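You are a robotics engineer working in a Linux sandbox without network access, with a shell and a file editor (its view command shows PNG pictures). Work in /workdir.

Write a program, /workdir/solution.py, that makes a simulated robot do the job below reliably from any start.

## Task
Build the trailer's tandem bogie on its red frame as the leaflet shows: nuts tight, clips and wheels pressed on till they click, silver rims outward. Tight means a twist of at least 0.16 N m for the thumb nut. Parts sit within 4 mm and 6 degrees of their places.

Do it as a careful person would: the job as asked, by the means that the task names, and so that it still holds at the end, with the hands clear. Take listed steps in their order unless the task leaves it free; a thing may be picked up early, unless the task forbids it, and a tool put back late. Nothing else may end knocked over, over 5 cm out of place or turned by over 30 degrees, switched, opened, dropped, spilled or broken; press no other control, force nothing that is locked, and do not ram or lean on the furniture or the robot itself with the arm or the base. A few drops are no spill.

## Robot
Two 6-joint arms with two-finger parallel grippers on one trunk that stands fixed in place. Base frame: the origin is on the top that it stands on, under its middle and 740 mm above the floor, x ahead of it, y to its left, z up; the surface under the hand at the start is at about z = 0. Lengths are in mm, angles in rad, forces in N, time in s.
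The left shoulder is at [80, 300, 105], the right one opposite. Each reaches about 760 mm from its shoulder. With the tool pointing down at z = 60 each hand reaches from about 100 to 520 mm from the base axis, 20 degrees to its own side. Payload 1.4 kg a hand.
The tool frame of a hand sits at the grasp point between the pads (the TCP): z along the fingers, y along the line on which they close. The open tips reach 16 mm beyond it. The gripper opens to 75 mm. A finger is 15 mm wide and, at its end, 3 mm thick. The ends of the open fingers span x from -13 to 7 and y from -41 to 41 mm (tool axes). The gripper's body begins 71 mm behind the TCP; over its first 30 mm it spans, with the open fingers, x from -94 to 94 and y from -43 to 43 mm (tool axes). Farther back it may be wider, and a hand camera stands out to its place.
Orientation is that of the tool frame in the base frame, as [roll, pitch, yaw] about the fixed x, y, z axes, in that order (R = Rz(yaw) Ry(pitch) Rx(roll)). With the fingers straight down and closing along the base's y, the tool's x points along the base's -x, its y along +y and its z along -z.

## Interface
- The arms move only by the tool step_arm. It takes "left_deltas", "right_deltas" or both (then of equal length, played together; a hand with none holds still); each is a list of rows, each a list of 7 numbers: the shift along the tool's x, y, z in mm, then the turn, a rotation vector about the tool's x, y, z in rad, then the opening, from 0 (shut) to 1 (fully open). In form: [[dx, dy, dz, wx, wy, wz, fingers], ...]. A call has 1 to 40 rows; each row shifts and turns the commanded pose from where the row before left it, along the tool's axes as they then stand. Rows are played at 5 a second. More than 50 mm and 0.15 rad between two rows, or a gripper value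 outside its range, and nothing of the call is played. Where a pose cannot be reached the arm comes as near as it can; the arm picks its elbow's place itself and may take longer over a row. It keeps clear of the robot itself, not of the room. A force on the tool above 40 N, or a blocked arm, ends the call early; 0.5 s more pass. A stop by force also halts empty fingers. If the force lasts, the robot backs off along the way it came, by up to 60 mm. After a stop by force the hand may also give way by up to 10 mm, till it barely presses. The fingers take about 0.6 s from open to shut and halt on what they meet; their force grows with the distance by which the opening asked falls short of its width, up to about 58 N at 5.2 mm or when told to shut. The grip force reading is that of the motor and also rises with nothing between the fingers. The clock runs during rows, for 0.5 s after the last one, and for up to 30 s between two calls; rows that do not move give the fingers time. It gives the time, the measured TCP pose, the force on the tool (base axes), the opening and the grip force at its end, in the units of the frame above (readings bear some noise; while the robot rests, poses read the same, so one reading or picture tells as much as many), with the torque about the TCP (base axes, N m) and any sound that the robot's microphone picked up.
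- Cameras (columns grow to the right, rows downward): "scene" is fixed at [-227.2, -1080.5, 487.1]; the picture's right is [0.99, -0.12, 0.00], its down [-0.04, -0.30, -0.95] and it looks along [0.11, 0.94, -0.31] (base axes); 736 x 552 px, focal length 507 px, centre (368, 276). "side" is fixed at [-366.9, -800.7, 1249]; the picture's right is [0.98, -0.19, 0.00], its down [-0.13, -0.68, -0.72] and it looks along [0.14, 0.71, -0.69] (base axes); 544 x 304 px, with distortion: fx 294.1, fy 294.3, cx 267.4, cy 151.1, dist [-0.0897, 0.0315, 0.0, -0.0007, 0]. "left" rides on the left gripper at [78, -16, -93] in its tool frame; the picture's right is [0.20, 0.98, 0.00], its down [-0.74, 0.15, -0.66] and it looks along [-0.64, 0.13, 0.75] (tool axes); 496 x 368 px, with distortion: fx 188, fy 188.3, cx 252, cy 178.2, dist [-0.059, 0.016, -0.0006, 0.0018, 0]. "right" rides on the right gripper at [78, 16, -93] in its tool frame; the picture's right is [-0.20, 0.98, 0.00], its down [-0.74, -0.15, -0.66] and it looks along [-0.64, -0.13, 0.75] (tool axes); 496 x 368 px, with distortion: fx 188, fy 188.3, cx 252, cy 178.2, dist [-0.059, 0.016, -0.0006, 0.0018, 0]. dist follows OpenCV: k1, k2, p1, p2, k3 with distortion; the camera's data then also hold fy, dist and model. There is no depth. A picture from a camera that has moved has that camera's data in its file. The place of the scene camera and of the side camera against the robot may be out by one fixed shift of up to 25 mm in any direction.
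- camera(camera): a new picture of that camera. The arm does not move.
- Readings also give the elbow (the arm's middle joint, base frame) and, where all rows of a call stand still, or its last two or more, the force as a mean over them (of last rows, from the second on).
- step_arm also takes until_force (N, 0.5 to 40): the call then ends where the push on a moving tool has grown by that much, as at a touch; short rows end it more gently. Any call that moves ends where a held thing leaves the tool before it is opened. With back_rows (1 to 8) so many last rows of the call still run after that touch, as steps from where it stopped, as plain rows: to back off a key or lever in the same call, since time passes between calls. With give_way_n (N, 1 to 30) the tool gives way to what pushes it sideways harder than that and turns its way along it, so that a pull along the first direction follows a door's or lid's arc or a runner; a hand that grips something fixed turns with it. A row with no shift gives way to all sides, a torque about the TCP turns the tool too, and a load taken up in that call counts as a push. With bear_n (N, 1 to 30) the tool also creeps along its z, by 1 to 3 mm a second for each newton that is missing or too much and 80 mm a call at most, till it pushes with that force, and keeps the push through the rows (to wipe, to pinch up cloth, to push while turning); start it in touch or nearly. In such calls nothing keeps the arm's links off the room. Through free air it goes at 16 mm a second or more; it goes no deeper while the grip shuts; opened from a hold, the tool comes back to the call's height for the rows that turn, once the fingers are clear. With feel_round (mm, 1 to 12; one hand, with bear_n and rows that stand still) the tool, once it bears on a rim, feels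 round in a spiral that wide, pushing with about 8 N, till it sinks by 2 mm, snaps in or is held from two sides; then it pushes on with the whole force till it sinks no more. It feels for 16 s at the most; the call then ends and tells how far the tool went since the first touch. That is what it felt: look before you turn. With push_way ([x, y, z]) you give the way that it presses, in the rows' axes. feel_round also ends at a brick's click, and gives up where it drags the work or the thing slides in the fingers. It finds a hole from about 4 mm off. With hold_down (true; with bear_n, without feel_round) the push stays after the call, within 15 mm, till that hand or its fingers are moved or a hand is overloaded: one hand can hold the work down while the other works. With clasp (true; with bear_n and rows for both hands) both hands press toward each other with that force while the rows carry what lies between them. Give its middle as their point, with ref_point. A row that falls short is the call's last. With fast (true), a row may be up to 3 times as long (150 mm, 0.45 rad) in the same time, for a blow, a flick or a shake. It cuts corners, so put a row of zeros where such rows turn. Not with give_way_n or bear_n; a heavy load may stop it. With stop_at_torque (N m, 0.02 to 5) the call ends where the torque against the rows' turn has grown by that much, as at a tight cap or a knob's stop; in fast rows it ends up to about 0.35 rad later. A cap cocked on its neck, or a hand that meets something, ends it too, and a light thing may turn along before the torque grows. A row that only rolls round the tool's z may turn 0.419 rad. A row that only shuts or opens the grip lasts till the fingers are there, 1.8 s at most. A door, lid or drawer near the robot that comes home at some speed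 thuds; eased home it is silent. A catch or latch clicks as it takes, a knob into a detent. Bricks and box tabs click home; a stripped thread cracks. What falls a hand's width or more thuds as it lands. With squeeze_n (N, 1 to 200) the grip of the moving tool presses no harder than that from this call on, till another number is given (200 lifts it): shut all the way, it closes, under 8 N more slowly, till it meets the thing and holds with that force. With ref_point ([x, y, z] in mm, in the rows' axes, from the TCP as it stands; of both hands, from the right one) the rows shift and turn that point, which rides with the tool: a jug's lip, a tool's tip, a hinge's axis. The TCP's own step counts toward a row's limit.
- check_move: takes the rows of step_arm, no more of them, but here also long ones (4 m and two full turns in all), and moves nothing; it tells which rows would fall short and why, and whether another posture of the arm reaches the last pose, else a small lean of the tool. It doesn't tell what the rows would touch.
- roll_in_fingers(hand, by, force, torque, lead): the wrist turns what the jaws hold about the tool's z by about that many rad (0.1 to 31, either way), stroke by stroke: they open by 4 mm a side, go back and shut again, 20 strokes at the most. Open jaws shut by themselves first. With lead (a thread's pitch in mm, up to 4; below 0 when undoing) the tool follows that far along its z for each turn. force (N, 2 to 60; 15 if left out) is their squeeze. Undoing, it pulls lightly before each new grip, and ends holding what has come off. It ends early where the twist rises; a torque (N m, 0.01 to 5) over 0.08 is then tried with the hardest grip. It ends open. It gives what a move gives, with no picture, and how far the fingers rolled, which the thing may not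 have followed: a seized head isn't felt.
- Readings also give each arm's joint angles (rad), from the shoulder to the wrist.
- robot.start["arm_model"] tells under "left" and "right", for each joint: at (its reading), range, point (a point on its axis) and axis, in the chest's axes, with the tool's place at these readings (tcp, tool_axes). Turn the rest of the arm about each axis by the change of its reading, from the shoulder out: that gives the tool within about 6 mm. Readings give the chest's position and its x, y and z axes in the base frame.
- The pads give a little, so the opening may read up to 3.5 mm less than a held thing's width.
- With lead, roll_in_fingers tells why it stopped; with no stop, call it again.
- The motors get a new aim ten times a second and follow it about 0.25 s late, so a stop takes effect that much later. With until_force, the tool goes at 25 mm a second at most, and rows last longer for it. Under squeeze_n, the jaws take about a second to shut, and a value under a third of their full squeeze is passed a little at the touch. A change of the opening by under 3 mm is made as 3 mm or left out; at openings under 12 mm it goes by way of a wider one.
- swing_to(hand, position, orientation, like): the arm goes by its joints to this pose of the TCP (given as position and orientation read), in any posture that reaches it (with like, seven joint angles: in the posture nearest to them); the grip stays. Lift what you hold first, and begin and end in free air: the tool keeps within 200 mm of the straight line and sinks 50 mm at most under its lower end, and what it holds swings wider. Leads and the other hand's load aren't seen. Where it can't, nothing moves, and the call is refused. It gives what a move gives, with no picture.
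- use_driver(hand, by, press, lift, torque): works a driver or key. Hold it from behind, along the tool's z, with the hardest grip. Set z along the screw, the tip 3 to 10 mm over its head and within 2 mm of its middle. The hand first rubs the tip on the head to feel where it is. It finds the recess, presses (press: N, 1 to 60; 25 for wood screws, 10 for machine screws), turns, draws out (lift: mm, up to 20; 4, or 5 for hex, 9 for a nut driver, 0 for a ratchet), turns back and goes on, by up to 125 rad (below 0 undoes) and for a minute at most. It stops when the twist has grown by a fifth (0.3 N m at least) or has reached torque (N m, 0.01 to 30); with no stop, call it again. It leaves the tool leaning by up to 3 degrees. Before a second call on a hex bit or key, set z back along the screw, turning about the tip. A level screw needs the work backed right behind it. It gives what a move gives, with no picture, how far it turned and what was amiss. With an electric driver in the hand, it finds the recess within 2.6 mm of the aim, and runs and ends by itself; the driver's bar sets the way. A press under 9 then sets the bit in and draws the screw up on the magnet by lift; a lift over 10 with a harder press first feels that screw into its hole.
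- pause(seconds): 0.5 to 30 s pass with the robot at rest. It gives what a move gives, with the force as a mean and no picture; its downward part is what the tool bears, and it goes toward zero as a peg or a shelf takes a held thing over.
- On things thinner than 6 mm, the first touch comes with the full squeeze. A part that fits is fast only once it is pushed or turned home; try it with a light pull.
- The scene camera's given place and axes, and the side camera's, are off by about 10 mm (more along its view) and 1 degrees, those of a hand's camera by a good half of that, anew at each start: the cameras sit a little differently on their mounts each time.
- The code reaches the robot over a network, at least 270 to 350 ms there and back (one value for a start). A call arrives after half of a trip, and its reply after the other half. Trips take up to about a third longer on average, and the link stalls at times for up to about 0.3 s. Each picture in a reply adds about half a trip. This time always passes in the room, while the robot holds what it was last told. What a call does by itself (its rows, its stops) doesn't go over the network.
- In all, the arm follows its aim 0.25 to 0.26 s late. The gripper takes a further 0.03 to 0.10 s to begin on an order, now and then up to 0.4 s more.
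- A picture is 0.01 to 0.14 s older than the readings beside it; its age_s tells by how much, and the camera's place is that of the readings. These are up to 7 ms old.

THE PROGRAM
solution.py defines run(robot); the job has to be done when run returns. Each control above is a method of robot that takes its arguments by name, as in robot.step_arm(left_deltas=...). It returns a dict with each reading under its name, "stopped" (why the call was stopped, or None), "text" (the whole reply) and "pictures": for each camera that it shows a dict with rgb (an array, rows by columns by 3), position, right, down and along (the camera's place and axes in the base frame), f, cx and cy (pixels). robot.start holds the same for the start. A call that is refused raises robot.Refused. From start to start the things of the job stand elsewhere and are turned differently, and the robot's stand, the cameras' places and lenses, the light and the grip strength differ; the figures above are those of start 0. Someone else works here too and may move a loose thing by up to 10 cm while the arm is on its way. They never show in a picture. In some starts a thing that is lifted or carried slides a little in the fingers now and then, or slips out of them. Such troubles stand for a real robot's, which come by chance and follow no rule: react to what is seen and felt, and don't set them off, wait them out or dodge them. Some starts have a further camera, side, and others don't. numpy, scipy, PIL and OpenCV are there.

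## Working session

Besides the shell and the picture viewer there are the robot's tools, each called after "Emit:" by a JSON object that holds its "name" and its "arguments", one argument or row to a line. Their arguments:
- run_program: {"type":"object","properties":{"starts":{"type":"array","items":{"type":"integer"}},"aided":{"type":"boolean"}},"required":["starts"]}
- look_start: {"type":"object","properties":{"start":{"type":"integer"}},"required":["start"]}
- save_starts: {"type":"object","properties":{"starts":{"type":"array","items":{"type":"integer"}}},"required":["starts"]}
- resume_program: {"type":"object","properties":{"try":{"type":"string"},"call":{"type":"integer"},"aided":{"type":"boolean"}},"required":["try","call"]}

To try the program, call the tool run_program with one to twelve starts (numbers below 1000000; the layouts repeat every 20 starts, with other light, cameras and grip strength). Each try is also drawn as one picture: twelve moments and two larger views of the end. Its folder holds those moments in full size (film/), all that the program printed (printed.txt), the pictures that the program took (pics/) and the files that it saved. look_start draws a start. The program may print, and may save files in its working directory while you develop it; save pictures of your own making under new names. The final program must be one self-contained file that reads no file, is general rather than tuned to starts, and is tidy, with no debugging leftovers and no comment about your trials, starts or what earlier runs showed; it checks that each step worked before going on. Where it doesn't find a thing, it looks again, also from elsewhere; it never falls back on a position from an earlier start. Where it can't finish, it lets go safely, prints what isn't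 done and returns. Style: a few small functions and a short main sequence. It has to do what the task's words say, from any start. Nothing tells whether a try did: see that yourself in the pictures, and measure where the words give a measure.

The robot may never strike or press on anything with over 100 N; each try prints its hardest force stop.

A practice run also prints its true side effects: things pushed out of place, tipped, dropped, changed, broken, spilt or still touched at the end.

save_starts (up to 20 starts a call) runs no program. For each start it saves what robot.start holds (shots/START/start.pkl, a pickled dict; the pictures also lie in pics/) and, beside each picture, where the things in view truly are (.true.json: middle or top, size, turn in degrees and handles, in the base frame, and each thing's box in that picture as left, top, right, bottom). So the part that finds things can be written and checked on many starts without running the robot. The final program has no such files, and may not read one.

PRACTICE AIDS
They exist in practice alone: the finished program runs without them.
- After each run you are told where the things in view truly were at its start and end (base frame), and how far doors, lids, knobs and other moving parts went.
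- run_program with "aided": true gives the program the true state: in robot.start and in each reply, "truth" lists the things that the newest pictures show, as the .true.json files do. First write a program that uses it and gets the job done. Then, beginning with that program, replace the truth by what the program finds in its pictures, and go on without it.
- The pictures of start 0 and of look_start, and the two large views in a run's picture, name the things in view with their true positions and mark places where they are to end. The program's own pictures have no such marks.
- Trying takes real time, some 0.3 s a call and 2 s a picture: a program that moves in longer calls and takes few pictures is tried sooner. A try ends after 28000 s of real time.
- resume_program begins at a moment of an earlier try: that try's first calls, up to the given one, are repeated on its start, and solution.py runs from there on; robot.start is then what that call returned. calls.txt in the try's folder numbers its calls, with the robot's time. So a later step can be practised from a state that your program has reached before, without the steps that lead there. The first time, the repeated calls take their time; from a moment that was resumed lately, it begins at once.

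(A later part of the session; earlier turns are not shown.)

```bash
cd /workdir; cat src/h_bench.py src/i_planning.py
```

```text
# ---------------------------------------------------------------- what is known of the table

SURVEY = np.array([[20, -20, 110, 80, -5, -10], [45, 25, 65, 75, 0, -80], [45, -15, 115, 80, 30, -110],
                   [-20, -30, 120, 65, 0, -80], [-35, -5, 95, 80, 0, -85], [-25, 5, 90, 75, -10, 65],
                   [-40, -15, 85, 80, -45, 90], [-45, 5, 105, 80, -55, 100], [-15, 15, 90, 70, -45, 90],
                   [25, 0, 110, 55, -35, 100], [35, 20, 75, 75, -10, 100]]) * DEG
PARK = np.array([-70, -20, 112, 80, 0, 0]) * DEG


def mirrored(arm, q):
    """The right arm's joint angles as they are for this arm."""
    return q * [-arm.sign, 1, 1, 1, -arm.sign, -arm.sign]


def survey(arm):
    """Pictures of the arm's half of the table, the first three with open fingers."""
    views = []
    for k, q in enumerate(SURVEY):
        arm.fingers = WIDEST * (1 if k < 3 else .5 if k < 4 else 0)
        arm.follow([mirrored(arm, q)])
        views.append(arm.look())
    arm.follow(mirrored(arm, np.array([SURVEY[0], PARK])))
    return views


class Bench:
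    """The arms, the frame, the parts and the heights of everything else."""

    def __init__(self, robot):
        self.arms = Arm(robot, "left"), Arm(robot, "right")
        self.arms[1].follow(mirrored(self.arms[1], np.array([SURVEY[0], PARK])))
        views = survey(self.arms[0]) + survey(self.arms[1])
        self.frame = calibrate(self.arms, views)
        self.parts, self.shunned, self.mistaken = [], [], []
        self.busy = self.last_seen = None
        for pair in find_parts(PAIR, views, self.things(), 2):
            self.parts += [Part(WHEEL, pair.pose @ shift(z * Z)) for z in CRADLED]
            log("pair", show(pair.pose), round(pair.quality, 2))  #D
        for kind in (WHEEL, AXLE, SPRING, CLIP, NUT, WASHER):
            self.search(kind, views)
        self.terrain = carve(views)
        for shape, T in self.things():
            self.forget(shape, T)
        open_up(self.terrain)

    def forget(self, shape, T):
        """Takes a known thing and its shadow out of the terrain; a wheel leaves its cradle."""
        margin, left = (20, 22) if shape is WHEEL.shape else (14 if shape is FRAME else 7, 0)
        gone = (widened(stamp([(shape, T)]), margin) > 0) & (self.terrain != BOARD)
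        self.terrain[gone] = np.minimum(self.terrain[gone], left)

    def things(self, *but):
        carried = [arm.part for arm in self.arms] + list(but)
        return [(FRAME, self.frame)] + [(part.kind.shape, part.pose) for part in self.parts if part not in carried]

    def room(self, *but):
        return Room(self.terrain, self.things(*but))

    def near(self, point, but=None):
        """The known things that may hide something near a point."""
        return [(shape, T) for shape, T in self.things(but) if length(place(T) - point) < shape.radius + 90]

    def loose(self, kind):
        return [part for part in self.parts if part.kind is kind and part.seat is None]

    def free_seats(self, kind):
        return [k for k in range(len(kind.seats)) if not any(p.kind is kind and p.seat == k for p in self.parts)]

    def missing(self, kind):
        return len(kind.seats) - sum(part.kind is kind for part in self.parts)

    def search(self, kind, views):
        """Adds as many of the missing parts of a kind as the views show."""
        if self.missing(kind):
            self.parts += find_parts(kind, views, self.things() + self.mistaken, self.missing(kind))
        for part in self.loose(kind):
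            if kind is WHEEL:
                turn_silver_up(part, views, self.near(place(part.pose), part))
            log("found", kind.name, show(part.pose), round(part.quality, 2))  #D

    def use(self, arm):
        """Parks the other arm."""
        if self.busy not in (None, arm):
            room = self.room()
            self.busy.rise(room)
            self.busy.follow(self.busy.route(room, mirrored(self.busy, PARK)))
        self.busy = arm

    def move_frame(self, T):
        self.frame = T
        for part in self.parts:
            if part.seat is not None:
                part.pose = T @ part.kind.seats[part.seat]
# ---------------------------------------------------------------- choosing grips

DOWN = turn(Y, np.pi)
RELAY, HOPELESS = 12, 60
Grip = namedtuple("Grip", "width mounts slant")
TOPPLES = {-2: 3, -1: .7, 0: 0, 1: .7, 2: 3}


def hand_costs(bench, arm, room, tools, widths, play):
    """What it costs to grip or let go at a row of tool poses, and the poses, raised where the fingers need it."""
    cost, tools = arm.strain(tools), tools.copy()
    for other, T in bench.shunned:
        alike = (length(place(tools) - place(T)) < 25) & ((tools[:, :3, :3] * T[:3, :3]).sum((1, 2)) > 2.93)
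        cost += 8 * (alike & (other is arm))
    k = np.isfinite(cost)
    lift, crowding = room.crowding(tools[k], np.broadcast_to(widths, cost.shape)[k])
    cost[k] += np.where(lift <= play, crowding + lift / 3, np.inf)
    tools[k, 2, 3] += lift
    return cost, tools


def grip_costs(bench, arm, room, kind, poses, grips, widths, usable, play):
    """For each pose of a part and each grip: the cost and the tool pose of the best way that its symmetry allows."""
    tools = poses[:, None, None, None] @ kind.symmetries[:, None, None] @ grips
    cost = np.full(tools.shape[:-2], np.inf)
    k = usable & (tools[..., 2, 2] < -.35) & (abs(tools[..., 2, 1]) < .72)
    cost[k], tools[k] = hand_costs(bench, arm, room, tools[k], np.broadcast_to(widths[:, None], k.shape)[k], play)
    cost += 25 * tools[..., 2, 1] ** 2
    best = cost.argmin(1)[:, None]
    return np.take_along_axis(cost, best, 1)[:, 0], np.take_along_axis(tools, best[..., None, None], 1)[:, 0]


def seat_costs(bench, arm, room, kind, seats, grips, widths, usable):
    """The same for mounting a part, which has to come to its seat from the right side."""
    poses = bench.frame @ kind.seats[seats]
    cost, tools = grip_costs(bench, arm, room, kind, poses, grips, widths, usable, kind.play[1] - 2)
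    for k, pose in enumerate(poses):
        away = shift(entry(kind, pose))
        cost[k] += arm.strain(away @ tools[k], 10) * (1 if kind is CLIP else .5)
        cost[k] += (2 - above(room.near, apply(away @ pose, kind.shape.skin(400)[0])).min()).clip(0) * 2
    return cost, tools


def entry(kind, seat):
    """From a seat to where a part begins its way onto it."""
    return kind.entry * (seat[:3, 2] if kind is WHEEL else Z)


def free_spots(taken, radius):
    """Bare places on the table, well apart, the roomiest and most central first."""
    gaps = cv2.distanceTransform((taken == 0).astype(np.uint8), cv2.DIST_L2, 5)
    points = box(np.arange(130, 480, 10), np.arange(-360, 361, 10), [0])
    gap = gaps[tuple((points[:, :2] - MAP_CORNER).astype(int).T)]
    order = np.argsort(length(points - 270 * X) / 2 - gap.clip(0, radius + 30) * 3)
    spots = []
    for point in points[order][gap[order] > 25]:
        if len(spots) < 10 and all(length(point - other) > 65 for other in spots):
            spots.append(point)
    return spots


class Plan:
    """What each grip on a part of some kind still costs on its way to each free seat, if need be by way of the table."""

    def __init__(self, bench, kind):
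        self.bench, self.kind, self.seats = bench, kind, bench.free_seats(kind)
        self.stops = np.zeros((0, 4, 4))
        room, mounting = bench.room(*bench.loose(kind)), kind.usable & (np.arange(len(kind.grips)) < 2)[:, None]
        self.onward = np.stack([seat_costs(bench, arm, room, kind, self.seats, kind.grips, kind.widths, mounting)[0]
                                for arm in bench.arms], 1)

    def pick_costs(self, arm, room, poses):
        kind = self.kind
        return grip_costs(self.bench, arm, room, kind, poses, kind.grips, kind.widths, kind.usable, kind.play[0])

    def add_stops(self):
        """Allows for setting the part down, and gripping it anew."""
        kind, room, stops, risks = self.kind, self.bench.room(), [], []
        seats = self.bench.frame @ kind.seats[self.seats]
        taken = np.maximum(room.wide, widened(stamp([(kind.shape, shift(entry(kind, T)) @ T) for T in seats]), 25))
        for spot, (k, rest) in itertools.product(free_spots(taken, kind.shape.radius), enumerate(kind.rests)):
            flat = kind.round and abs(rest[2, 2]) > .9
            poses = lying(*spot[:2], np.arange(0, 360, 360 if flat else 20) * DEG) @ levelled(kind, rest)
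            poses = poses[(above(taken, apply(poses, kind.shape.skin(400)[0]) * [1, 1, 0]) == 0).all(1)]
            stops.append(poses)
            risks += [RELAY + (0 if k == 0 else 20 if kind.round else 4)] * len(poses)
        if risks:
            picks = np.stack([np.concatenate([self.pick_costs(arm, room, poses)[0] for poses in stops if len(poses)])
                              for arm in self.bench.arms], 1)
            drops = np.min([np.roll(picks, k, -1) + cost for k, cost in self.topples().items()], 0)
            for _ in range(3):
                self.values = (picks + self.onward[:, None]).min((2, 3, 4)) + risks
                self.onward = np.minimum(self.onward, (drops + self.values[..., None, None, None]).min(1))
            self.stops = np.concatenate(stops)

    def topples(self):
        """By how many steps of approach a part may be let go aslant, and at what cost."""
        return {0: 0} if self.kind in (WHEEL, AXLE) else TOPPLES


def choose_pick(bench, kind):
    """The part, arm, tool pose and grip of the best next pick."""
    plan, parts = Plan(bench, kind), bench.loose(kind)
    picks = [[plan.pick_costs(arm, bench.room(part), part.pose[None]) for arm in bench.arms] for part in parts]
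    costs = np.array([[cost[0] + (arm is not bench.busy) * .3 for (cost, _), arm in zip(row, bench.arms)] for row in picks])
    for widen in (plan.add_stops, None):
        totals = (costs[:, None] + plan.onward).clip(0, HOPELESS)
        best = totals.min((2, 3, 4))
        p, s = min(zip(*linear_sum_assignment(best)), key=lambda pair: best[pair])
        if best[p, s] < RELAY + 5 or not widen:
            break
        widen()
    log("choose", kind.name, best.round(1).tolist(), "stops", len(plan.stops))  #D
    parts[p].bound = plan.seats[s]
    if best[p, s] == HOPELESS:
        return parts[p], *choose_slanted_pick(bench, parts[p])
    a, g, k = np.unravel_index(totals[p, s].argmin(), totals.shape[2:])
    return parts[p], bench.arms[a], picks[p][a][1][0, g, k], Grip(kind.widths[g], g < 2, 0)


def choose_slanted_pick(bench, part):
    """For a part that offers no proper grip, one aslant that will do to lay it down elsewhere."""
    kind, room, options = part.kind, bench.room(part), []
    for arm, slant in itertools.product(bench.arms, np.array([-45, -30, -15, 15, 30, 45]) * DEG):
        grips = kind.grips @ shift(PAD) @ turn(X, slant) @ shift(-PAD)
        cost, tools = grip_costs(bench, arm, room, kind, part.pose[None], grips, kind.widths + 5, kind.usable, 5)
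        k = np.unravel_index(cost.argmin(), cost.shape)
        options.append((cost[k] + 5 * abs(slant) + k[1] // 2 * 2, arm, tools[k], Grip(kind.widths[k[1]] + 5, False, slant)))
    cost, *best = min(options, key=lambda option: option[0])
    log("slanted", round(cost, 1), best[2])  #D
    if cost > 60:
        raise Trouble(f"no grip on the {kind.name}")
    return best


def choose_drop(bench, arm):
    """Where the held part goes: its seat and the tool pose there, or None and a tool pose over the table."""
    part, grip, width = arm.part, inv(arm.held), np.array([arm.grasp.width])
    kind, room = part.kind, bench.room()
    direct, tool = seat_costs(bench, arm, room, kind, [part.bound], grip[None, None], width, arm.grasp.mounts)
    if direct.item() < RELAY + 5:
        return part.bound, tool[0, 0, 0]
    plan = Plan(bench, kind)
    plan.add_stops()
    if len(plan.stops):
        steps, extra = np.array(list(plan.topples().items())).T
        grips = grip @ shift(PAD) @ turn(Y, steps * 2 * np.pi / APPROACHES) @ shift(-PAD)
        cost, tools = grip_costs(bench, arm, room, kind, plan.stops, grips[None], width, True, 8)
        cost = cost[:, 0] + extra + plan.values[plan.seats.index(part.bound), :, None].clip(0, HOPELESS)
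        n, k = np.unravel_index(cost.argmin(), cost.shape)
        log("drop", round(direct.item(), 1), round(cost[n, k], 1), show(plan.stops[n]), steps[k])  #D
        if cost[n, k] < direct.item():
            return None, tools[n, 0, k]
    if np.isinf(direct.item()):
        raise Trouble(f"no place for the {kind.name}")
    return part.bound, tool[0, 0, 0]


def viewpoint(bench, arm, point, radius, wanted, earlier):
    """A tool pose from which the camera sees a point well: from about a wanted side, and not as before."""
    room = bench.room()
    yaw, tilt, gap = box(np.arange(0, 360, 15) * DEG, np.arange(-30, 46, 15) * DEG, (0, 25, 60)).T
    tools = shift(point) @ turn(Z, yaw) @ DOWN @ turn(Y, tilt) @ shift(-np.outer(gap + 45 + .6 * radius, Z) - 10 * X)
    cost, tools = hand_costs(bench, arm, room, shift(-12 * Z) @ tools, WIDEST - CLEARANCE, 0)
    tools = shift(12 * Z) @ tools
    sights = unit(place(tools @ arm.mount) - point)
    rays = point + sights[:, None] * np.arange(radius + 10, 150, 5)[:, None]
    cost = cost + gap / 25 - 8 * sights @ wanted + 5 * (above(room.known, rays) < 0).any(1)
    for view in earlier:
        cost += 8 * ramp(sights @ unit(place(view.pose) - point), .7, 1)
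    if np.isinf(cost.min()):
        raise Trouble("no view of it")
    return tools[cost.argmin()]


def choose_stroke(bench, nut):
    """The arm and the tool poses for the longest easy clockwise stroke on a nut."""
    room, options = bench.room(nut), []
    for arm, tilt in itertools.product(bench.arms, np.arange(-40, 41, 10) * DEG):
        tools = shift(place(nut.pose)) @ turn(Z, -np.arange(96) * STROKE_STEP) @ DOWN @ turn(Y, tilt) @ shift(-PAD)
        cost, _ = hand_costs(bench, arm, room, tools, NUT.widths[0], 0)
        good = (cost[1:] < 6.5) & (cost[:-1] < 6.5) & (abs(np.diff(arm.joints(tools), axis=0)).max(1) < .5)
        for first in range(48):
            steps = min(np.argmin(np.r_[good[first:], False]), 28)
            merit = np.log(steps + 1e-3) * 3 - cost[first:first + steps + 1].mean() - 4 * abs(tilt) - .3 * (arm is not bench.busy)
            options.append((merit, steps, arm, tools[first:first + steps + 1]))
    _, steps, arm, tools = max(options, key=lambda option: option[0])
    log("stroke", arm.side, steps, round(_, 1), show(tools[0]))  #D
    if steps < 3:
        raise Trouble("no room to turn the nut")
    return arm, tools


STROKE_STEP = 7.5 * DEG


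def choose_pinch(bench, wheel):
    """The arm and tool pose that have one finger outside a wheel and the other behind the spring, beside the axle."""
    flip, tilt, aside = box((0, np.pi), np.arange(-50, 51, 5) * DEG, (13.2, 15, 17)).T
    middle = bench.frame @ WHEEL.seats[wheel.seat] @ shift(-15.5 * Z) @ turn(X, np.pi / 2) @ turn(Z, flip)
    tools = middle @ turn(Y, tilt) @ shift(-np.outer(aside, X) - 9 * Z)
    room = bench.room()
    costs = np.array([hand_costs(bench, arm, room, tools, WIDEST - CLEARANCE, 0)[0] + aside / 2 + 3 * abs(tilt)
                      + (arm is not bench.busy) for arm in bench.arms])
    a, k = np.unravel_index(costs.argmin(), costs.shape)
    log("pinch", bench.arms[a].side, round(costs.min(), 1), round(tilt[k] / DEG), aside[k], show(tools[k]))  #D
    if np.isinf(costs.min()):
        raise Trouble("no room to press the wheel on")
    return bench.arms[a], tools[k]
```

```bash
cd /workdir; cat src/j_steps.py; cat dev/debug.py; cat dev/runlab.py; cat dev/lg.sh
```

```text
# ---------------------------------------------------------------- looking, picking, mounting

def look_round(bench, arm, point, radius, sides):
    """Pictures of a place from about these sides."""
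    bench.use(arm)
    views = []
    for side in sides:
        tool = viewpoint(bench, arm, point, radius, unit(Z + side), views)
        with shunning(bench, arm, tool):
            arm.travel(bench.room(), tool, None if arm.part else WIDEST)
        views.append(arm.look())
    return views


@contextmanager
def shunning(bench, arm, tool):
    """Keeps the arm away, from now on, from a pose at which a step goes wrong."""
    try:
        yield
    except Trouble:
        bench.shunned.append((arm, tool))
        raise


def nearest_arm(bench, point):
    return min(bench.arms, key=lambda arm: length(place(arm.base) - point))


def lose(bench, part):
    """Gives up what was known of a part's place."""
    bench.parts.remove(part)
    bench.last_seen = place(part.pose) * [1, 1, 0]
    for arm in bench.arms:
        arm.part = None if arm.part is part else arm.part
    raise Trouble(f"the {part.kind.name} isn't where it was")


def search(bench, kind):
    """Looks for a missing part: round where it was last seen, or else over the whole table."""
    point, bench.last_seen = bench.last_seen, None
    if point is not None:
        views = look_round(bench, nearest_arm(bench, point), point, 140, (.5 * Y, -.5 * Y, -.5 * X, .5 * X))
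    else:
        views = []
        for arm in bench.arms:
            bench.use(arm)
            for q in mirrored(arm, SURVEY + RNG.uniform(-4, 4, SURVEY.shape) * [1, 0, 0, 0, 0, 1] * DEG):
                arm.travel(bench.room(), arm.tool(q), 0)
                views.append(arm.look())
    bench.search(kind, views)


def inspect(bench, arm, part):
    """Takes a part's pose from close by."""
    kind, point = part.kind, place(part.pose)
    side = unit(part.pose[:3, :3] @ kind.across * [1, 1, 0] + .01 * Y) * (1.3 if kind is WHEEL else .8)
    views, screens = look_round(bench, arm, point, kind.shape.radius, (side, -side)), bench.near(point, part)
    found = examine(kind, point, views, screens, 6 + kind.shape.radius / 8, [part.pose])
    log("inspect", kind.name, arm.side, show(found.pose), round(found.quality, 2), place(found.pose) - point)  #D
    if not distinct([found], bench.things(part), .42):
        bench.mistaken.append((WASHER.shape, part.pose))
        lose(bench, part)
    part.pose = found.pose @ FLIP if kind is WHEEL and found.pose[:3, 2] @ part.pose[:3, 2] < 0 else found.pose
    if kind is WHEEL:
        turn_silver_up(part, views, screens)
    part.seen_by.append(arm)


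def presence(shape, T, view, screens, doubt):
    """Fits a pose in one picture; returns it with how well edges and paints agree."""
    T, share, _ = refine([(shape, view)], T, doubt, reaches=(4, 3, 2, 2), screens=screens)
    return T, share ** .6 * max(likeness(shape, T[None], [view])[0], 0) ** .4


def pick(bench, arm, part, tool, grasp):
    """Grips a loose part."""
    kind, grip = part.kind, inv(part.pose) @ tool
    hover = shift(max(apply(part.pose, kind.shape.corners)[:, 2].max() + 28 - tool[2, 3], 25) * Z) @ tool
    arm.travel(bench.room(), hover, grasp.width + CLEARANCE)
    arm.settle(hover, 2)
    doubt = doubts((1.5, 1.5, .6), (.5, .5, .1 if kind.round and abs(part.pose[2, 2]) > .9 else 2))
    T, quality = presence(kind.shape, part.pose, arm.look(), bench.near(place(part.pose), part), doubt)
    log("hover", kind.name, round(quality, 2), difference(T, part.pose)[:3], difference(T, part.pose)[3:] / DEG, show(tool))  #D
    if quality < .3:
        raise Trouble(f"the {kind.name} has moved")
    part.pose, tool = T, T @ grip
    left = arm.creep(tool, -Z, 7)
    if left > kind.play[0]:
        raise Trouble("the fingers met something")
    arm.settle(shift(max(left, 0) * Z) @ tool, 1.2, 3)
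    planned = inv(grip @ shift(PAD) @ turn(X, -grasp.slant) @ shift(-PAD))
    held = nudge(planned, difference(inv(arm.pose) @ T, inv(grip)) * [1, 0, 1, 0, 1, 0])
    arm.grip(0)
    log("gripped", round(left, 1), arm.opening, difference(held, planned)[:3])  #D
    if not grasp.width - (9 if grasp.slant else 4) < arm.opening < grasp.width + 1.5:
        arm.grip(grasp.width + CLEARANCE)
        raise Trouble(f"the grip on the {kind.name} is wrong")
    arm.part, arm.held, arm.grasp = part, held, grasp


def fetch(bench, kind):
    """Picks up the next part of a kind; returns the arm that holds it."""
    if not bench.loose(kind):
        search(bench, kind)
    while bench.loose(kind):
        part, arm, tool, grasp = choose_pick(bench, kind)
        if arm in part.seen_by:
            bench.use(arm)
            part.seen_by = []
            with shunning(bench, arm, tool):
                pick(bench, arm, part, tool, grasp)
            return arm
        inspect(bench, arm, part)
    raise Trouble(f"no {kind.name} is to be seen")


def locate_frame(bench, arm, view):
    """The frame's pose as this picture has it."""
    load = [(arm.part.kind.shape, arm.pose @ arm.held)] if arm.part else []
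    screens = load + bench.near(place(bench.frame))[1:]
    level = lying(*bench.frame[:2, 3], np.arctan2(bench.frame[1, 0], bench.frame[0, 0]))
    T, share, _ = refine([(FRAME, view)], bench.frame, doubts((3, 3, 1.2), (.3, .3, 1.5)), level, (7, 5, 3, 2, 2), screens)
    log("frame", round(share, 2), difference(T, bench.frame)[:3], difference(T, bench.frame)[3:] / DEG)  #D
    if share < .35:
        views = look_round(bench, arm, place(bench.frame), 200, (.4 * Y, -.4 * Y, -.5 * X))
        T = find_frame(views)
        T = T if T[:3, 0] @ bench.frame[:3, 0] > 0 else T @ turn(Z, np.pi)
        T, share, _ = refine([(FRAME, view) for view in views], T, doubts((9, 9, 1), (.1, .1, 4)))
        bench.move_frame(T)
        raise Trouble("the frame has moved")
    bench.move_frame(T)
    return T


def measure_load(arm, view):
    """Takes from a picture how the part sits in the fingers."""
    shape, own = arm.part.kind.shape, copy(view)
    own.pose = arm.mount
    guesses = arm.held, climb(shape, arm.held, [own], doubts((3, .2, 2), (.1, 7, .1)))
    fits = [refine([(shape, own)], T, doubts((1.5, .3, 1), (.5, 3, .5)), arm.held, (4, 3, 2, 2)) for T in guesses]
    T, share, _ = fits[int(fits[1][1] > fits[0][1] + .05)]
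    log("load", round(fits[0][1], 2), round(fits[1][1], 2), difference(T, arm.held)[:3], difference(T, arm.held)[3:] / DEG, arm.opening)  #D
    arm.held = T


def check_load(bench, arm):
    """Notices when the part has left the fingers."""
    if arm.part and arm.opening < 4:
        arm.part.pose = arm.pose @ arm.held
        lose(bench, arm.part)


def let_go(bench, arm):
    part, arm.part = arm.part, None
    arm.relax()
    part.pose = arm.pose @ arm.held
    arm.grip(arm.grasp.width + CLEARANCE)
    return part


def set_down(bench, arm, tool):
    """Lays the held part on the table, to be gripped anew."""
    kind, hover = arm.part.kind, shift(25 * Z) @ tool
    arm.travel(bench.room(), hover)
    check_load(bench, arm)
    measure_load(arm, arm.look())
    arm.settle(hover, 2)
    lowest = min(bottom(kind.shape, tool @ arm.held), apply(tool, finger_points(arm.grasp.width + CLEARANCE))[:, 2].min())
    arm.creep(shift(-(lowest + 1) * Z) @ tool, -Z, 4)
    part = let_go(bench, arm)
    arm.rise(bench.room())
    part.pose = levelled(kind, part.pose)


def lead_in(bench, arm, seat, tool):
    """Brings the held part on to its seat, as far as it goes without force; returns the tool pose for its seat."""
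    kind, goal = arm.part.kind, inv(bench.frame) @ tool @ arm.held
    raised = length(place(goal) - place(kind.seats[seat]))
    away = entry(kind, bench.frame @ goal) * (1 - raised / kind.entry)
    arm.travel(bench.room(), shift(away) @ tool)
    for attempt in range(6):
        for _ in range(3):
            check_load(bench, arm)
            arm.settle(shift(away) @ tool, 1.5)
            view = arm.look()
            measure_load(arm, view)
            tool, before = locate_frame(bench, arm, view) @ goal @ inv(arm.held), tool
            if length(place(tool) - place(before)) < 4:
                break
        aside = np.cross(unit(away), RNG.standard_normal(3))
        aimed = shift(unit(aside) * min(attempt, 3) * .5) @ tool
        arm.settle(shift(away) @ aimed)
        left = arm.creep(aimed, -unit(away), 3) + raised
        log("led in", kind.name, seat, attempt, round(left, 1), difference(arm.pose, aimed)[:3], arm.force, show(tool))  #D
        if left < kind.play[1]:
            return aimed
        arm.relax()
        arm.creep(shift(away) @ tool, unit(away), 8)
    arm.grasp = arm.grasp._replace(mounts=False)
    raise Trouble(f"the {kind.name} doesn't go on")


def press_clip(arm, tool):
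    """Presses the held clip down, harder and harder, till it snaps."""
    for force in (8, 14, 19, 23, 27, 30, 33, 36, 39, 41, 41):
        left = arm.pose[2, 3] - tool[2, 3]
        log("press", force, round(left, 1), difference(arm.pose, tool)[:2], difference(arm.pose, tool)[3:] / DEG, arm.force, level=2)  #D
        if "snap" in arm.sounds or left < -4 - force / 4:
            break
        arm.press(shift(left * Z) @ tool, -force * Z)
    log("pressed", force, round(left, 1), difference(arm.pose, tool)[:2], arm.force)  #D
    arm.relax()
    if "snap" not in arm.sounds:
        raise Trouble("the clip doesn't snap")


def deliver(bench, arm):
    """Takes the held part to its seat, or to a stop on the way."""
    seat, tool = choose_drop(bench, arm)
    with shunning(bench, arm, tool):
        if seat is None:
            return set_down(bench, arm, tool)
        arm.sounds = []
        tool = lead_in(bench, arm, seat, tool)
        if arm.part.kind is CLIP:
            press_clip(arm, tool)
    part = let_go(bench, arm)
    part.seat, part.fast = seat, "snap" in arm.sounds
    bench.move_frame(bench.frame)


def meets_twist(arm, path, torque):
    """Turns the hand along a path; returns whether a twist of that much stopped it."""
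    try:
        arm.follow(path, stop_at_torque=torque)
    except Trouble as trouble:
        if "torque" not in str(trouble):
            raise
        return True
    return False


def screw(bench, nut):
    """Turns a nut down its stud, stroke by stroke, and at last slowly with a hard grip till it is tight."""
    arm, tools = choose_stroke(bench, nut)
    tools, down = inv(bench.frame) @ shift(2 * Z) @ tools, False
    bench.use(arm)
    for stroke in range(8 * 48 // len(tools) + 2):
        if stroke % 4 == 0:
            arm.travel(bench.room(), shift(20 * Z) @ bench.frame @ tools[0], NUT.widths[0] + CLEARANCE)
            locate_frame(bench, arm, arm.look())
            arm.creep(bench.frame @ tools[0], -Z, 7)
        path = arm.solved(bench.frame @ tools)
        arm.settle(bench.frame @ tools[0], 1.2, 3)
        arm.grip(0, 200 if down else 20)
        if arm.opening < 18:
            lose(bench, nut)
        slowly = np.linspace(path[:-1], path[1:], 4, axis=1)[:6, 1:].reshape(-1, 6)
        opening, start = arm.opening, arm.pose  #D
        stopped = meets_twist(arm, slowly, .3) if down else meets_twist(arm, path[1:], .15)
        log("stroke", down, stopped, round(length(untwist(inv(start) @ arm.pose)[3:]) / DEG), opening, arm.opening, arm.torque, arm.force, difference(arm.pose @ shift(PAD), start @ shift(PAD))[:3])  #D
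        arm.relax()
        arm.grip(NUT.widths[0] + CLEARANCE)
        if down and stopped:
            return
        down = stopped
        arm.follow(path[length(path - arm.q).argmin()::-1])
    raise Trouble("the nut doesn't get tight")


def pinch(bench, wheel):
    """Presses a wheel home between the fingers, against the spring."""
    arm, tool = choose_pinch(bench, wheel)
    grip = inv(bench.frame) @ tool
    bench.use(arm)
    with shunning(bench, arm, tool):
        arm.travel(bench.room(), shift(28 * Z) @ tool, WIDEST)
        arm.settle(shift(28 * Z) @ tool, 2)
        tool = locate_frame(bench, arm, arm.look()) @ grip
        arm.settle(shift(28 * Z) @ tool)
        if arm.creep(tool, -Z, 4) > 4:
            raise Trouble("the fingers met something")
        arm.sounds = []
        for squeeze in (25, 35, 45, 200):
            if "snap" not in arm.sounds:
                arm.grip(0, squeeze)
                arm.grip(0, squeeze)
                log("pinched", squeeze, arm.opening, arm.sounds)  #D
        arm.grip(WIDEST)
        if "snap" not in arm.sounds:
            raise Trouble("the wheel doesn't snap")


def check_seated(bench, part):
    """Looks whether a part sits on its seat, in doubt from two more sides; if not, it counts as loose again."""
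    arm, point = bench.busy, place(part.pose)
    arm.rise(bench.room())
    for side in (None, .7 * bench.frame[:3, 0], -.7 * bench.frame[:3, 0]):
        view = arm.look() if side is None else look_round(bench, arm, point, part.kind.shape.radius, [side])[0]
        locate_frame(bench, arm, view)
        T, quality = presence(part.kind.shape, part.pose, view, bench.near(point, part), doubts(1.5, 1.5))
        log("SEATED", part.kind.name, part.seat, round(quality, 2), difference(T, part.pose)[:3], difference(T, part.pose)[3:] / DEG)  #D
        if quality > .36 and length(difference(T, part.pose) / doubts((5, 5, 3.5), 6)) < 1:
            return
    if not part.fast:
        part.seat = None
        raise Trouble(f"the {part.kind.name} isn't on its seat")


def advance(bench, kind):
    """Takes the next step with the parts of a kind."""
    for part in bench.parts:
        if part.kind is kind and part.seat is not None and not part.checked:
            if kind in (NUT, WHEEL) and not part.fast:
                (screw if kind is NUT else pinch)(bench, part)
                part.fast = True
            check_seated(bench, part)
            part.checked = True
            return
    deliver(bench, next((arm for arm in bench.arms if arm.part), None) or fetch(bench, kind))


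def recover(bench):
    """Brings the arm clear after a step that went wrong."""
    arm = bench.busy
    with suppress(Trouble):
        if arm:
            arm.relax()
            check_load(bench, arm)
    with suppress(Trouble):
        if arm:
            arm.rise(bench.room())


def fit_all(bench, kind):
    """Mounts all parts of a kind; returns whether that worked."""
    for _ in range(12 + 10 * len(kind.seats)):
        if sum(part.kind is kind and part.checked for part in bench.parts) == len(kind.seats):
            return True
        checkpoint(bench, kind)  #D
        try:
            advance(bench, kind)
        except Trouble as trouble:
            log("TROUBLE", trouble)  #D
            recover(bench)
            troubled()  #D
    return False


def run(robot):
    bench = Bench(robot)
    for k, kind in enumerate(KINDS):
        if not fit_all(bench, kind):
            print("Not done:", ", ".join(kind.name + "s" for kind in KINDS[k:]))
            break
    else:
        print("The bogie is built.")
    for _ in range(3):
        with suppress(Trouble):
            bench.use(None)


import resource, os, pickle, time, json, traceback
np.set_printoptions(precision=1, suppress=True, linewidth=200)
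LEVEL = 1
CALLS = [0]
LOGFILE = [None]
PICS = [0]
CONFIG = json.load(open("/workdir/dev/config.json"))


def log(*a, level=1):
    a = [np.round(x, 2).tolist() if isinstance(x, (list, float)) and x and not isinstance(x, list) else x for x in a]
    if LOGFILE[0] is not None:
        print(f"[{CALLS[0]}]" + "." * (level - 1), *a, file=LOGFILE[0], flush=True)
    elif level <= LEVEL:
        print(*a)


def show(T):
    return f"({T[0, 3]:.1f},{T[1, 3]:.1f},{T[2, 3]:.1f} yaw {np.degrees(np.arctan2(T[1, 0], T[0, 0])):.0f} z {T[:3, 2].round(2).tolist()})"


def keep_picture(arm, reply):
    pic = dict(reply["pictures"][arm.side]); pic["rgb"] = cv2.imencode(".png", np.ascontiguousarray(pic["rgb"]))[1]
    b = BENCH[0]
    state = None if b is None else (b.frame, [(p.kind.name, p.pose, p.seat) for p in b.parts if p is not arm.part])
    pickle.dump(dict(call=CALLS[0], side=arm.side, pic=pic, q=arm.q, opening=arm.opening, errors=arm.errors, mount=arm.mount, wood=arm.wood[-30:],
                     held=(arm.part.kind.name, arm.held) if arm.part else None, state=state, truth=reply.get("truth")), open(f"v{CALLS[0]}.pkl", "wb"))


class Counting:
    def __init__(self, robot):
        self.robot, self.start, self.Refused = robot, robot.start, robot.Refused

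    def __getattr__(self, name):
        def call(**kw):
            CALLS[0] += 1
            r = getattr(self.robot, name)(**kw)
            ex = [l for l in r["text"].split("\n") if l.strip() and not l.startswith(("left_", "right_", "t:", "chest", "head pan", "stops so far")) and "joints allow" not in l]
            if ex and name != "camera" or r.get("heard"): log("TEXT", " | ".join(ex)[:220])
            CLOCK[0] = r.get("t", CLOCK[0])
            return r
        return call


BENCH = [None]
CLOCK = [0]
TROUBLES = [0]


def troubled():
    TROUBLES[0] += 1
    if TROUBLES[0] > CONFIG.get("troubles", 1e9): raise KeyboardInterrupt


class Saver(pickle.Pickler):
    def persistent_id(self, o):
        if isinstance(o, Counting): return "robot"
        if isinstance(o, Kind): return "K" + o.name
        if isinstance(o, Shape): return "S" + next(k.name for k in KINDS if k.shape is o)
        if isinstance(o, type) and o in (Bench, Arm, Part, Grip): return "C" + o.__name__
        if isinstance(o, Grip): return ("G", float(o.width), bool(o.mounts), float(o.slant))


def load_state(f, robot):
    class Loader(pickle.Unpickler):
        def persistent_load(self, i):
            if i == "robot": return robot
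            if i[0] == "G": return Grip(*i[1:])
            if i[0] == "C": return globals()[i[1:]]
            k = next(k for k in KINDS if k.name == i[1:])
            return k if i[0] == "K" else k.shape
    return Loader(open(f, "rb")).load()


def checkpoint(bench, kind):
    BENCH[0] = bench
    log("checkpoint", kind.name, f"cpu {time.process_time():.0f} t {CLOCK[0]:.0f} at {time.strftime('%H:%M')} rss {resource.getrusage(0).ru_maxrss // 1024}")
    Saver(open(f"s{CALLS[0]}.pkl", "wb")).dump(bench)
    if CONFIG.get("until") == kind.name or CALLS[0] - CONFIG.get("call", 0) > CONFIG.get("calls", 1e9): raise KeyboardInterrupt


plain_run = run if "run" in globals() else None


def run(robot):
    global Bench
    LOGFILE[0] = open("log.txt", "w")
    robot = Counting(robot)
    try:
        if CONFIG.get("try"):
            CALLS[0] = CONFIG["call"]
            bench = load_state(f"/workdir/runs/{CONFIG['try']}/s{CONFIG['call']}.pkl", robot)
            Bench.__new__ = lambda cls, robot: bench
            Bench.__init__ = lambda self, robot: None
        plain_run(robot)
    except KeyboardInterrupt:
        pass
    except Exception:
        log(traceback.format_exc()); print(traceback.format_exc()[-600:])
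    print("cpu", round(time.process_time()), "calls", CALLS[0], "troubles", TROUBLES[0])
from lab import *
import os,re
def pics(run):
    fs=sorted(glob.glob(f'/workdir/runs/{run}/v*.pkl'),key=lambda f:int(re.findall(r'v(\d+)\.pkl',f)[0]))
    return {int(re.findall(r'v(\d+)\.pkl',f)[0]):f for f in fs}
def rawpic(f):
    d=pickle.load(open(f,'rb')); d['pic']['rgb']=cv2.imdecode(d['pic']['rgb'],1); return d
def view(run,call):
    d=rawpic(pics(run)[call]); a=Mechanism(d['side']); a.adjust(d['errors']); a.mount=d['mount']; a.wood=list(d['wood'])
    v=View(a,d['pic'],d['q'],d['opening']); v.d=d; K={k.name:k for k in KINDS}
    v.things=[] if d['state'] is None else [(FRAME,d['state'][0])]+[(K[n].shape,T) for n,T,_ in d['state'][1]]
    v.load=[(K[d['held'][0]].shape,a.tool(v.q)@d['held'][1])] if d['held'] else []
    return v
def rsurvey(run):
    D=[rawpic(f) for f in list(pics(run).values())[:2*len(SURVEY)]]; arms={s:Mechanism(s) for s in('left','right')}; A=list(arms.values())
    V=[View(arms[d['side']],d['pic'],d['q'],d['opening']) for d in D]; f=f'/workdir/runs/{run}/cal.pkl'
    if not os.path.exists(f):
        F=calibrate(A,V); pickle.dump(([(a.errors,a.mount) for a in A],F),open(f,'wb'))
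    cal,F=pickle.load(open(f,'rb'))
    for a,(e,m) in zip(A,cal): a.adjust(e); a.mount=m
    for v in V: v.develop()
    truth=[]
    for d in D:
        for t in d['truth'] or []:
            if not any(t['name']==u['name'] and length(np.array(t['centre'])-u['centre'])<3 for u in truth): truth.append(t)
    return A,V,F,truth
if __name__=='__main__':
    run=[r for r in sorted(os.listdir('/workdir/runs')) if r.startswith(sys.argv[1])][0]; ims=[]; P=pics(run)
    for a in sys.argv[2:]:
        c=min(P,key=lambda k:abs(k-int(a.split(':')[0]))); v=view(run,c)
        im=draw(v,[] if ':n' in a else v.things+v.load,sc=2 if ':z' in a else 1,roi=(272,204,272,190) if ':z' in a else None,gam=.7)
        cv2.putText(im,str(c),(5,15),0,.5,(0,255,255)); ims.append(im)
    sheet(ims,2 if len(ims)<5 else 3)
#!/bin/sh
# lg.sh run start from to [level2]
awk -v a=$3 -v b=$4 -v l=${5:-1} '{n=$1; gsub(/[^0-9]/,"",n); d=gsub(/\./,".",$1); if (n+0>=a && n+0<=b && d<l) print}' /workdir/runs/$1_start$2/log.txt | grep -v " frame 0\.[5678]\|checkpoint\|TEXT head pan, tilt: [^|]*$\|TEXT stops so far[^|]*$\|TEXT head pan, tilt: [^|]*| stops so far[^|]*$" | sed 's/  */ /g; s/\[ /[/g; s/; the commanded pose is now the measured one//' | cut -c1-${W:-190}
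```

```bash
cd /workdir/dev; export OMP_NUM_THREADS=1; cat loaderr.py; python loaderr.py wheel 033_start1 033_start3 033_start4 2>&1 | tail -70
```

```text
from runlab import *
K={k.name:k for k in KINDS}
def loads(run,name):
    log_=open(f'/workdir/runs/{run}/log.txt').read()
    for c,f in pics(run).items():
        if f'[{c}] load' in log_ and f'[{c}] frame' in log_:
            d=pickle.load(open(f,'rb'))
            if d['held'] and d['held'][0]==name and d['truth']: yield c
def case(run,c):
    v=view(run,c); d=v.d; arm=v.arm; kind=K[d['held'][0]]; arm.part=Part(kind,None); arm.held=d['held'][1]; arm.opening=d['opening']; arm.pose=arm.tool(v.q)
    return v,arm,kind
def error(v,arm,kind,F):
    d=v.d; fr=[x for x in d['truth'] if 'frame' in x['name']]; tr=[x for x in d['truth'] if x['name']==TN[kind.name]]
    if not fr or not tr: return None
    M=align(F,d['truth']); C=apply(M,[x['centre'] for x in tr]); T=arm.pose@arm.held; e=place(T)-C[length(C-place(T)).argmin()]
    return e@arm.pose[:3,:3],e
if __name__=='__main__':
  sol.LEVEL=0
  for run in sys.argv[2:]:
    for c in loads(run,sys.argv[1]):
        v,arm,kind=case(run,c); F0=v.d['state'][0]; measure_load(arm,v)
        F,share,_=refine([(FRAME,v)],F0,doubts((3,3,1.2),(.3,.3,1.5)),F0,(7,5,3,2,2),[(kind.shape,arm.pose@arm.held)]+v.things[1:])
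        e=error(v,arm,kind,F); print(run,c,arm.side,'tool',e and e[0].round(1),'world',e and e[1].round(1),'held',place(arm.held).round(1),round(share,2))
033_start1 965 right tool [-2.2 -2.3  4.2] world [ 2.9 -2.2 -3.8] held [-3.5 -0.1 35.6] 0.72
033_start1 985 right tool [-3.5 -1.8  4. ] world [ 4.1 -1.7 -3.4] held [-4.  -0.2 35.4] 0.72
033_start1 1012 right tool [-3.7 -2.6  4.7] world [ 4.5 -2.5 -4.1] held [-4.4 -0.3 35.8] 0.7
033_start1 1033 right tool [-3.2 -2.1  3.8] world [ 3.8 -2.1 -3.2] held [-4.3 -0.5 35.8] 0.7
033_start1 1054 right tool [-3.8 -1.8  4.6] world [ 4.6 -1.6 -3.8] held [-4.6 -0.6 36. ] 0.7
033_start1 1074 right tool [-3.7 -2.5  4.4] world [ 4.5 -2.4 -3.6] held [-4.5 -0.6 36. ] 0.71
033_start1 1128 right tool [-0.1 -1.4  1.4] world [ 0.6 -1.4 -1.3] held [ 1.2  0.1 35.4] 0.63
033_start1 1207 left tool [-0.1  1.  -2.9] world [-1.   1.   2.8] held [ 1.9 -0.2 37. ] 0.66
033_start1 1232 left tool [-0.   0.1 -1.9] world [-0.7  0.1  1.8] held [ 1.6 -0.2 36.8] 0.7
033_start1 1249 left tool [-0.2 -0.5 -1.1] world [-0.2 -0.5  1.1] held [ 1.6 -0.2 37. ] 0.75
033_start1 1276 left tool [-0.1 -0.3 -0.9] world [-0.2 -0.3  0.9] held [ 1.6 -0.2 36.7] 0.74
033_start1 1300 left tool [ 0.3  0.2 -0.8] world [-0.6  0.2  0.6] held [ 1.5 -0.2 36.8] 0.74
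033_start1 1362 left tool [-1.6 -0.1  1.1] world [ 1.9 -0.1 -0.4] held [ 2.3 -0.2 37.3] 0.67
033_start1 1434 right tool [-2.1 -1.7  3.6] world [ 3.7 -1.7 -2.1] held [12.1  0.2 34.3] 0.39
033_start1 1461 right tool [-0.5 -0.7  0.7] world [ 0.8 -0.7 -0.4] held [12.7  0.2 33.7] 0.6
033_start1 1485 right tool [-0.5 -0.6  0.5] world [ 0.7 -0.6 -0.2] held [12.7  0.1 33.6] 0.62
033_start3 830 right tool [-2.3 -1.1 -0.3] world [ 2.1 -1.1  1.1] held [10.2  0.2 35.6] 0.69
033_start3 849 right tool [-3.  -0.6 -0.8] world [ 2.5 -0.6  1.8] held [10.4  0.4 34.9] 0.72
033_start3 871 right tool [-2.6 -1.  -2.4] world [ 1.6 -1.1  3.1] held [10.5  0.5 34. ] 0.74
033_start3 891 right tool [-2.3 -0.6 -2.8] world [ 1.2 -0.7  3.5] held [10.7  0.6 33. ] 0.71
033_start3 909 right tool [-2.7 -0.4 -3.2] world [ 1.4 -0.4  4. ] held [10.9  0.6 32.6] 0.71
033_start3 932 right tool [-2.5 -0.9 -4.1] world [ 0.9 -0.9  4.8] held [10.8  0.5 32.2] 0.71
033_start3 984 right tool [-1.7 -0.3  1.5] world [ 1.7 -0.3 -1.5] held [-6.5  0.2 34.7] 0.76
033_start3 1041 left tool [-0.5 -0.5  1.1] world [ 0.9 -0.5 -0.9] held [ 1.1 -0.1 36.9] 0.76
033_start3 1107 left tool [-0.1  1.5  2.1] world [ 0.8  1.6 -2. ] held [ 1.  -0.1 36.7] 0.73
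033_start4 816 right tool [-5.6  0.8  4.1] world [ 5.2  3.5 -3. ] held [-9.4 -0.2 37.1] 0.7
033_start4 884 right tool [-1.8 -0.8  2. ] world [ 2.   0.1 -2.1] held [-7.8  0.2 34.4] 0.42
033_start4 905 right tool [-2.1  0.5  0.3] world [ 1.7  1.4 -0.3] held [-7.8  0.3 34. ] 0.62
033_start4 926 right tool [-7.  -2.2 -3.8] world [5.6 0.2 6.1] held [-8.   0.2 33.7] 0.33
033_start4 942 right tool [-7.4 -1.4  2.1] world [7.5 2.  0.9] held [-8.3  0.1 33.7] 0.48
033_start4 962 right tool [-7.8  0.2  2.6] world [7.4 3.7 0.4] held [-8.3  0.1 33.5] 0.58
033_start4 981 right tool [-7.4 -0.2  2.3] world [7.1 3.1 0.5] held [-8.1  0.1 33.2] 0.59
033_start4 998 right tool [-7.7 -1.   1.6] world [7.5 2.4 1.2] held [-8.2 -0.  33.4] 0.55
033_start4 1020 right tool [-8.3 -0.8  2. ] world [8.  2.9 1. ] held [-8.3 -0.2 33.7] 0.57
033_start4 1076 right tool [-7.3  0.2  3.4] world [ 6.9  3.6 -2.1] held [11.  -0.2 32.6] 0.54
033_start4 1096 right tool [-7.7  0.2  3.4] world [ 7.3  3.8 -1.9] held [10.6 -0.3 33. ] 0.55
033_start4 1115 right tool [-7.7 -0.7  2.9] world [ 7.6  2.9 -1.4] held [10.3 -0.4 33.3] 0.55
033_start4 1139 right tool [-7.6 -0.7  2.2] world [ 7.3  2.8 -0.9] held [10.3 -0.5 33.6] 0.56
033_start4 1164 right tool [-7.7 -0.8  3.1] world [ 7.7  2.8 -2. ] held [10.1 -0.6 33.6] 0.57
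033_start4 1186 right tool [-7.6 -1.   2.1] world [ 7.5  2.4 -1. ] held [10.2 -0.6 33.6] 0.57
033_start4 1247 right tool [-9.4 -0.4  4. ] world [ 9.1  4.  -2.3] held [12.7 -0.2 33.1] 0.53
033_start4 1268 right tool [-8.6 -1.   4.1] world [ 8.7  3.1 -2.4] held [12.5 -0.3 33.4] 0.54
033_start4 1286 right tool [-9.  -0.4  4.2] world [ 8.8  3.8 -2.7] held [12.4 -0.4 33.6] 0.55
033_start4 1306 right tool [-9.5 -0.6  4.5] world [ 9.4  3.9 -2.9] held [12.1 -0.4 33.9] 0.54
033_start4 1327 right tool [-8.2 -0.9  4.5] world [ 8.3  3.  -3.3] held [11.8 -0.5 34.1] 0.54
033_start4 1343 right tool [-9.4 -1.   4.6] world [ 9.4  3.3 -3.2] held [11.4 -0.5 34.6] 0.54
033_start4 1403 right tool [-6.4 -0.9  5.7] world [ 7.9  2.9 -1.7] held [15.1 -0.4 33.9] 0.53
033_start4 1423 right tool [-7.1 -1.8  6.3] world [ 9.1  2.5 -1.8] held [15.  -0.5 33.8] 0.62
033_start4 1446 right tool [-6.4 -1.3  7.2] world [ 8.8  2.9 -2.9] held [15.4 -0.5 33.7] 0.62
033_start4 1472 right tool [-6.3 -1.8  6.8] world [ 8.8  2.4 -2.4] held [15.5 -0.5 33.5] 0.61
033_start4 1495 right tool [-7.4 -2.1  7.8] world [10.3  2.8 -2.6] held [15.7 -0.5 33.3] 0.62
033_start4 1518 right tool [-6.2 -2.   8. ] world [ 9.4  2.4 -3.3] held [15.9 -0.4 33.1] 0.62
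033_start4 1576 right tool [-6.2 -0.6  5.4] world [ 7.4  3.1 -1.6] held [13.2  0.1 33.2] 0.56
033_start4 1597 right tool [-5.7 -0.5  5.2] world [ 7.   2.8 -1.6] held [13.6  0.2 32.7] 0.56
033_start4 1616 right tool [-6.3 -0.2  5. ] world [ 7.3  3.3 -1.1] held [13.6  0.2 32.9] 0.54
033_start4 1632 right tool [-5.8 -0.5  6.1] world [ 7.6  3.  -2.3] held [13.7  0.1 32.8] 0.56
033_start4 1649 right tool [-5.8 -0.9  5.6] world [ 7.5  2.6 -1.7] held [13.7  0.1 32.9] 0.55
033_start4 1674 right tool [-6.2 -1.3  6.4] world [ 8.4  2.5 -2.1] held [13.4  0.1 33.4] 0.55
```

```bash
cd /workdir/dev; export OMP_NUM_THREADS=1; python runlab.py 033_start4 981 1076 1247 1251
```

```text
(no output)
```

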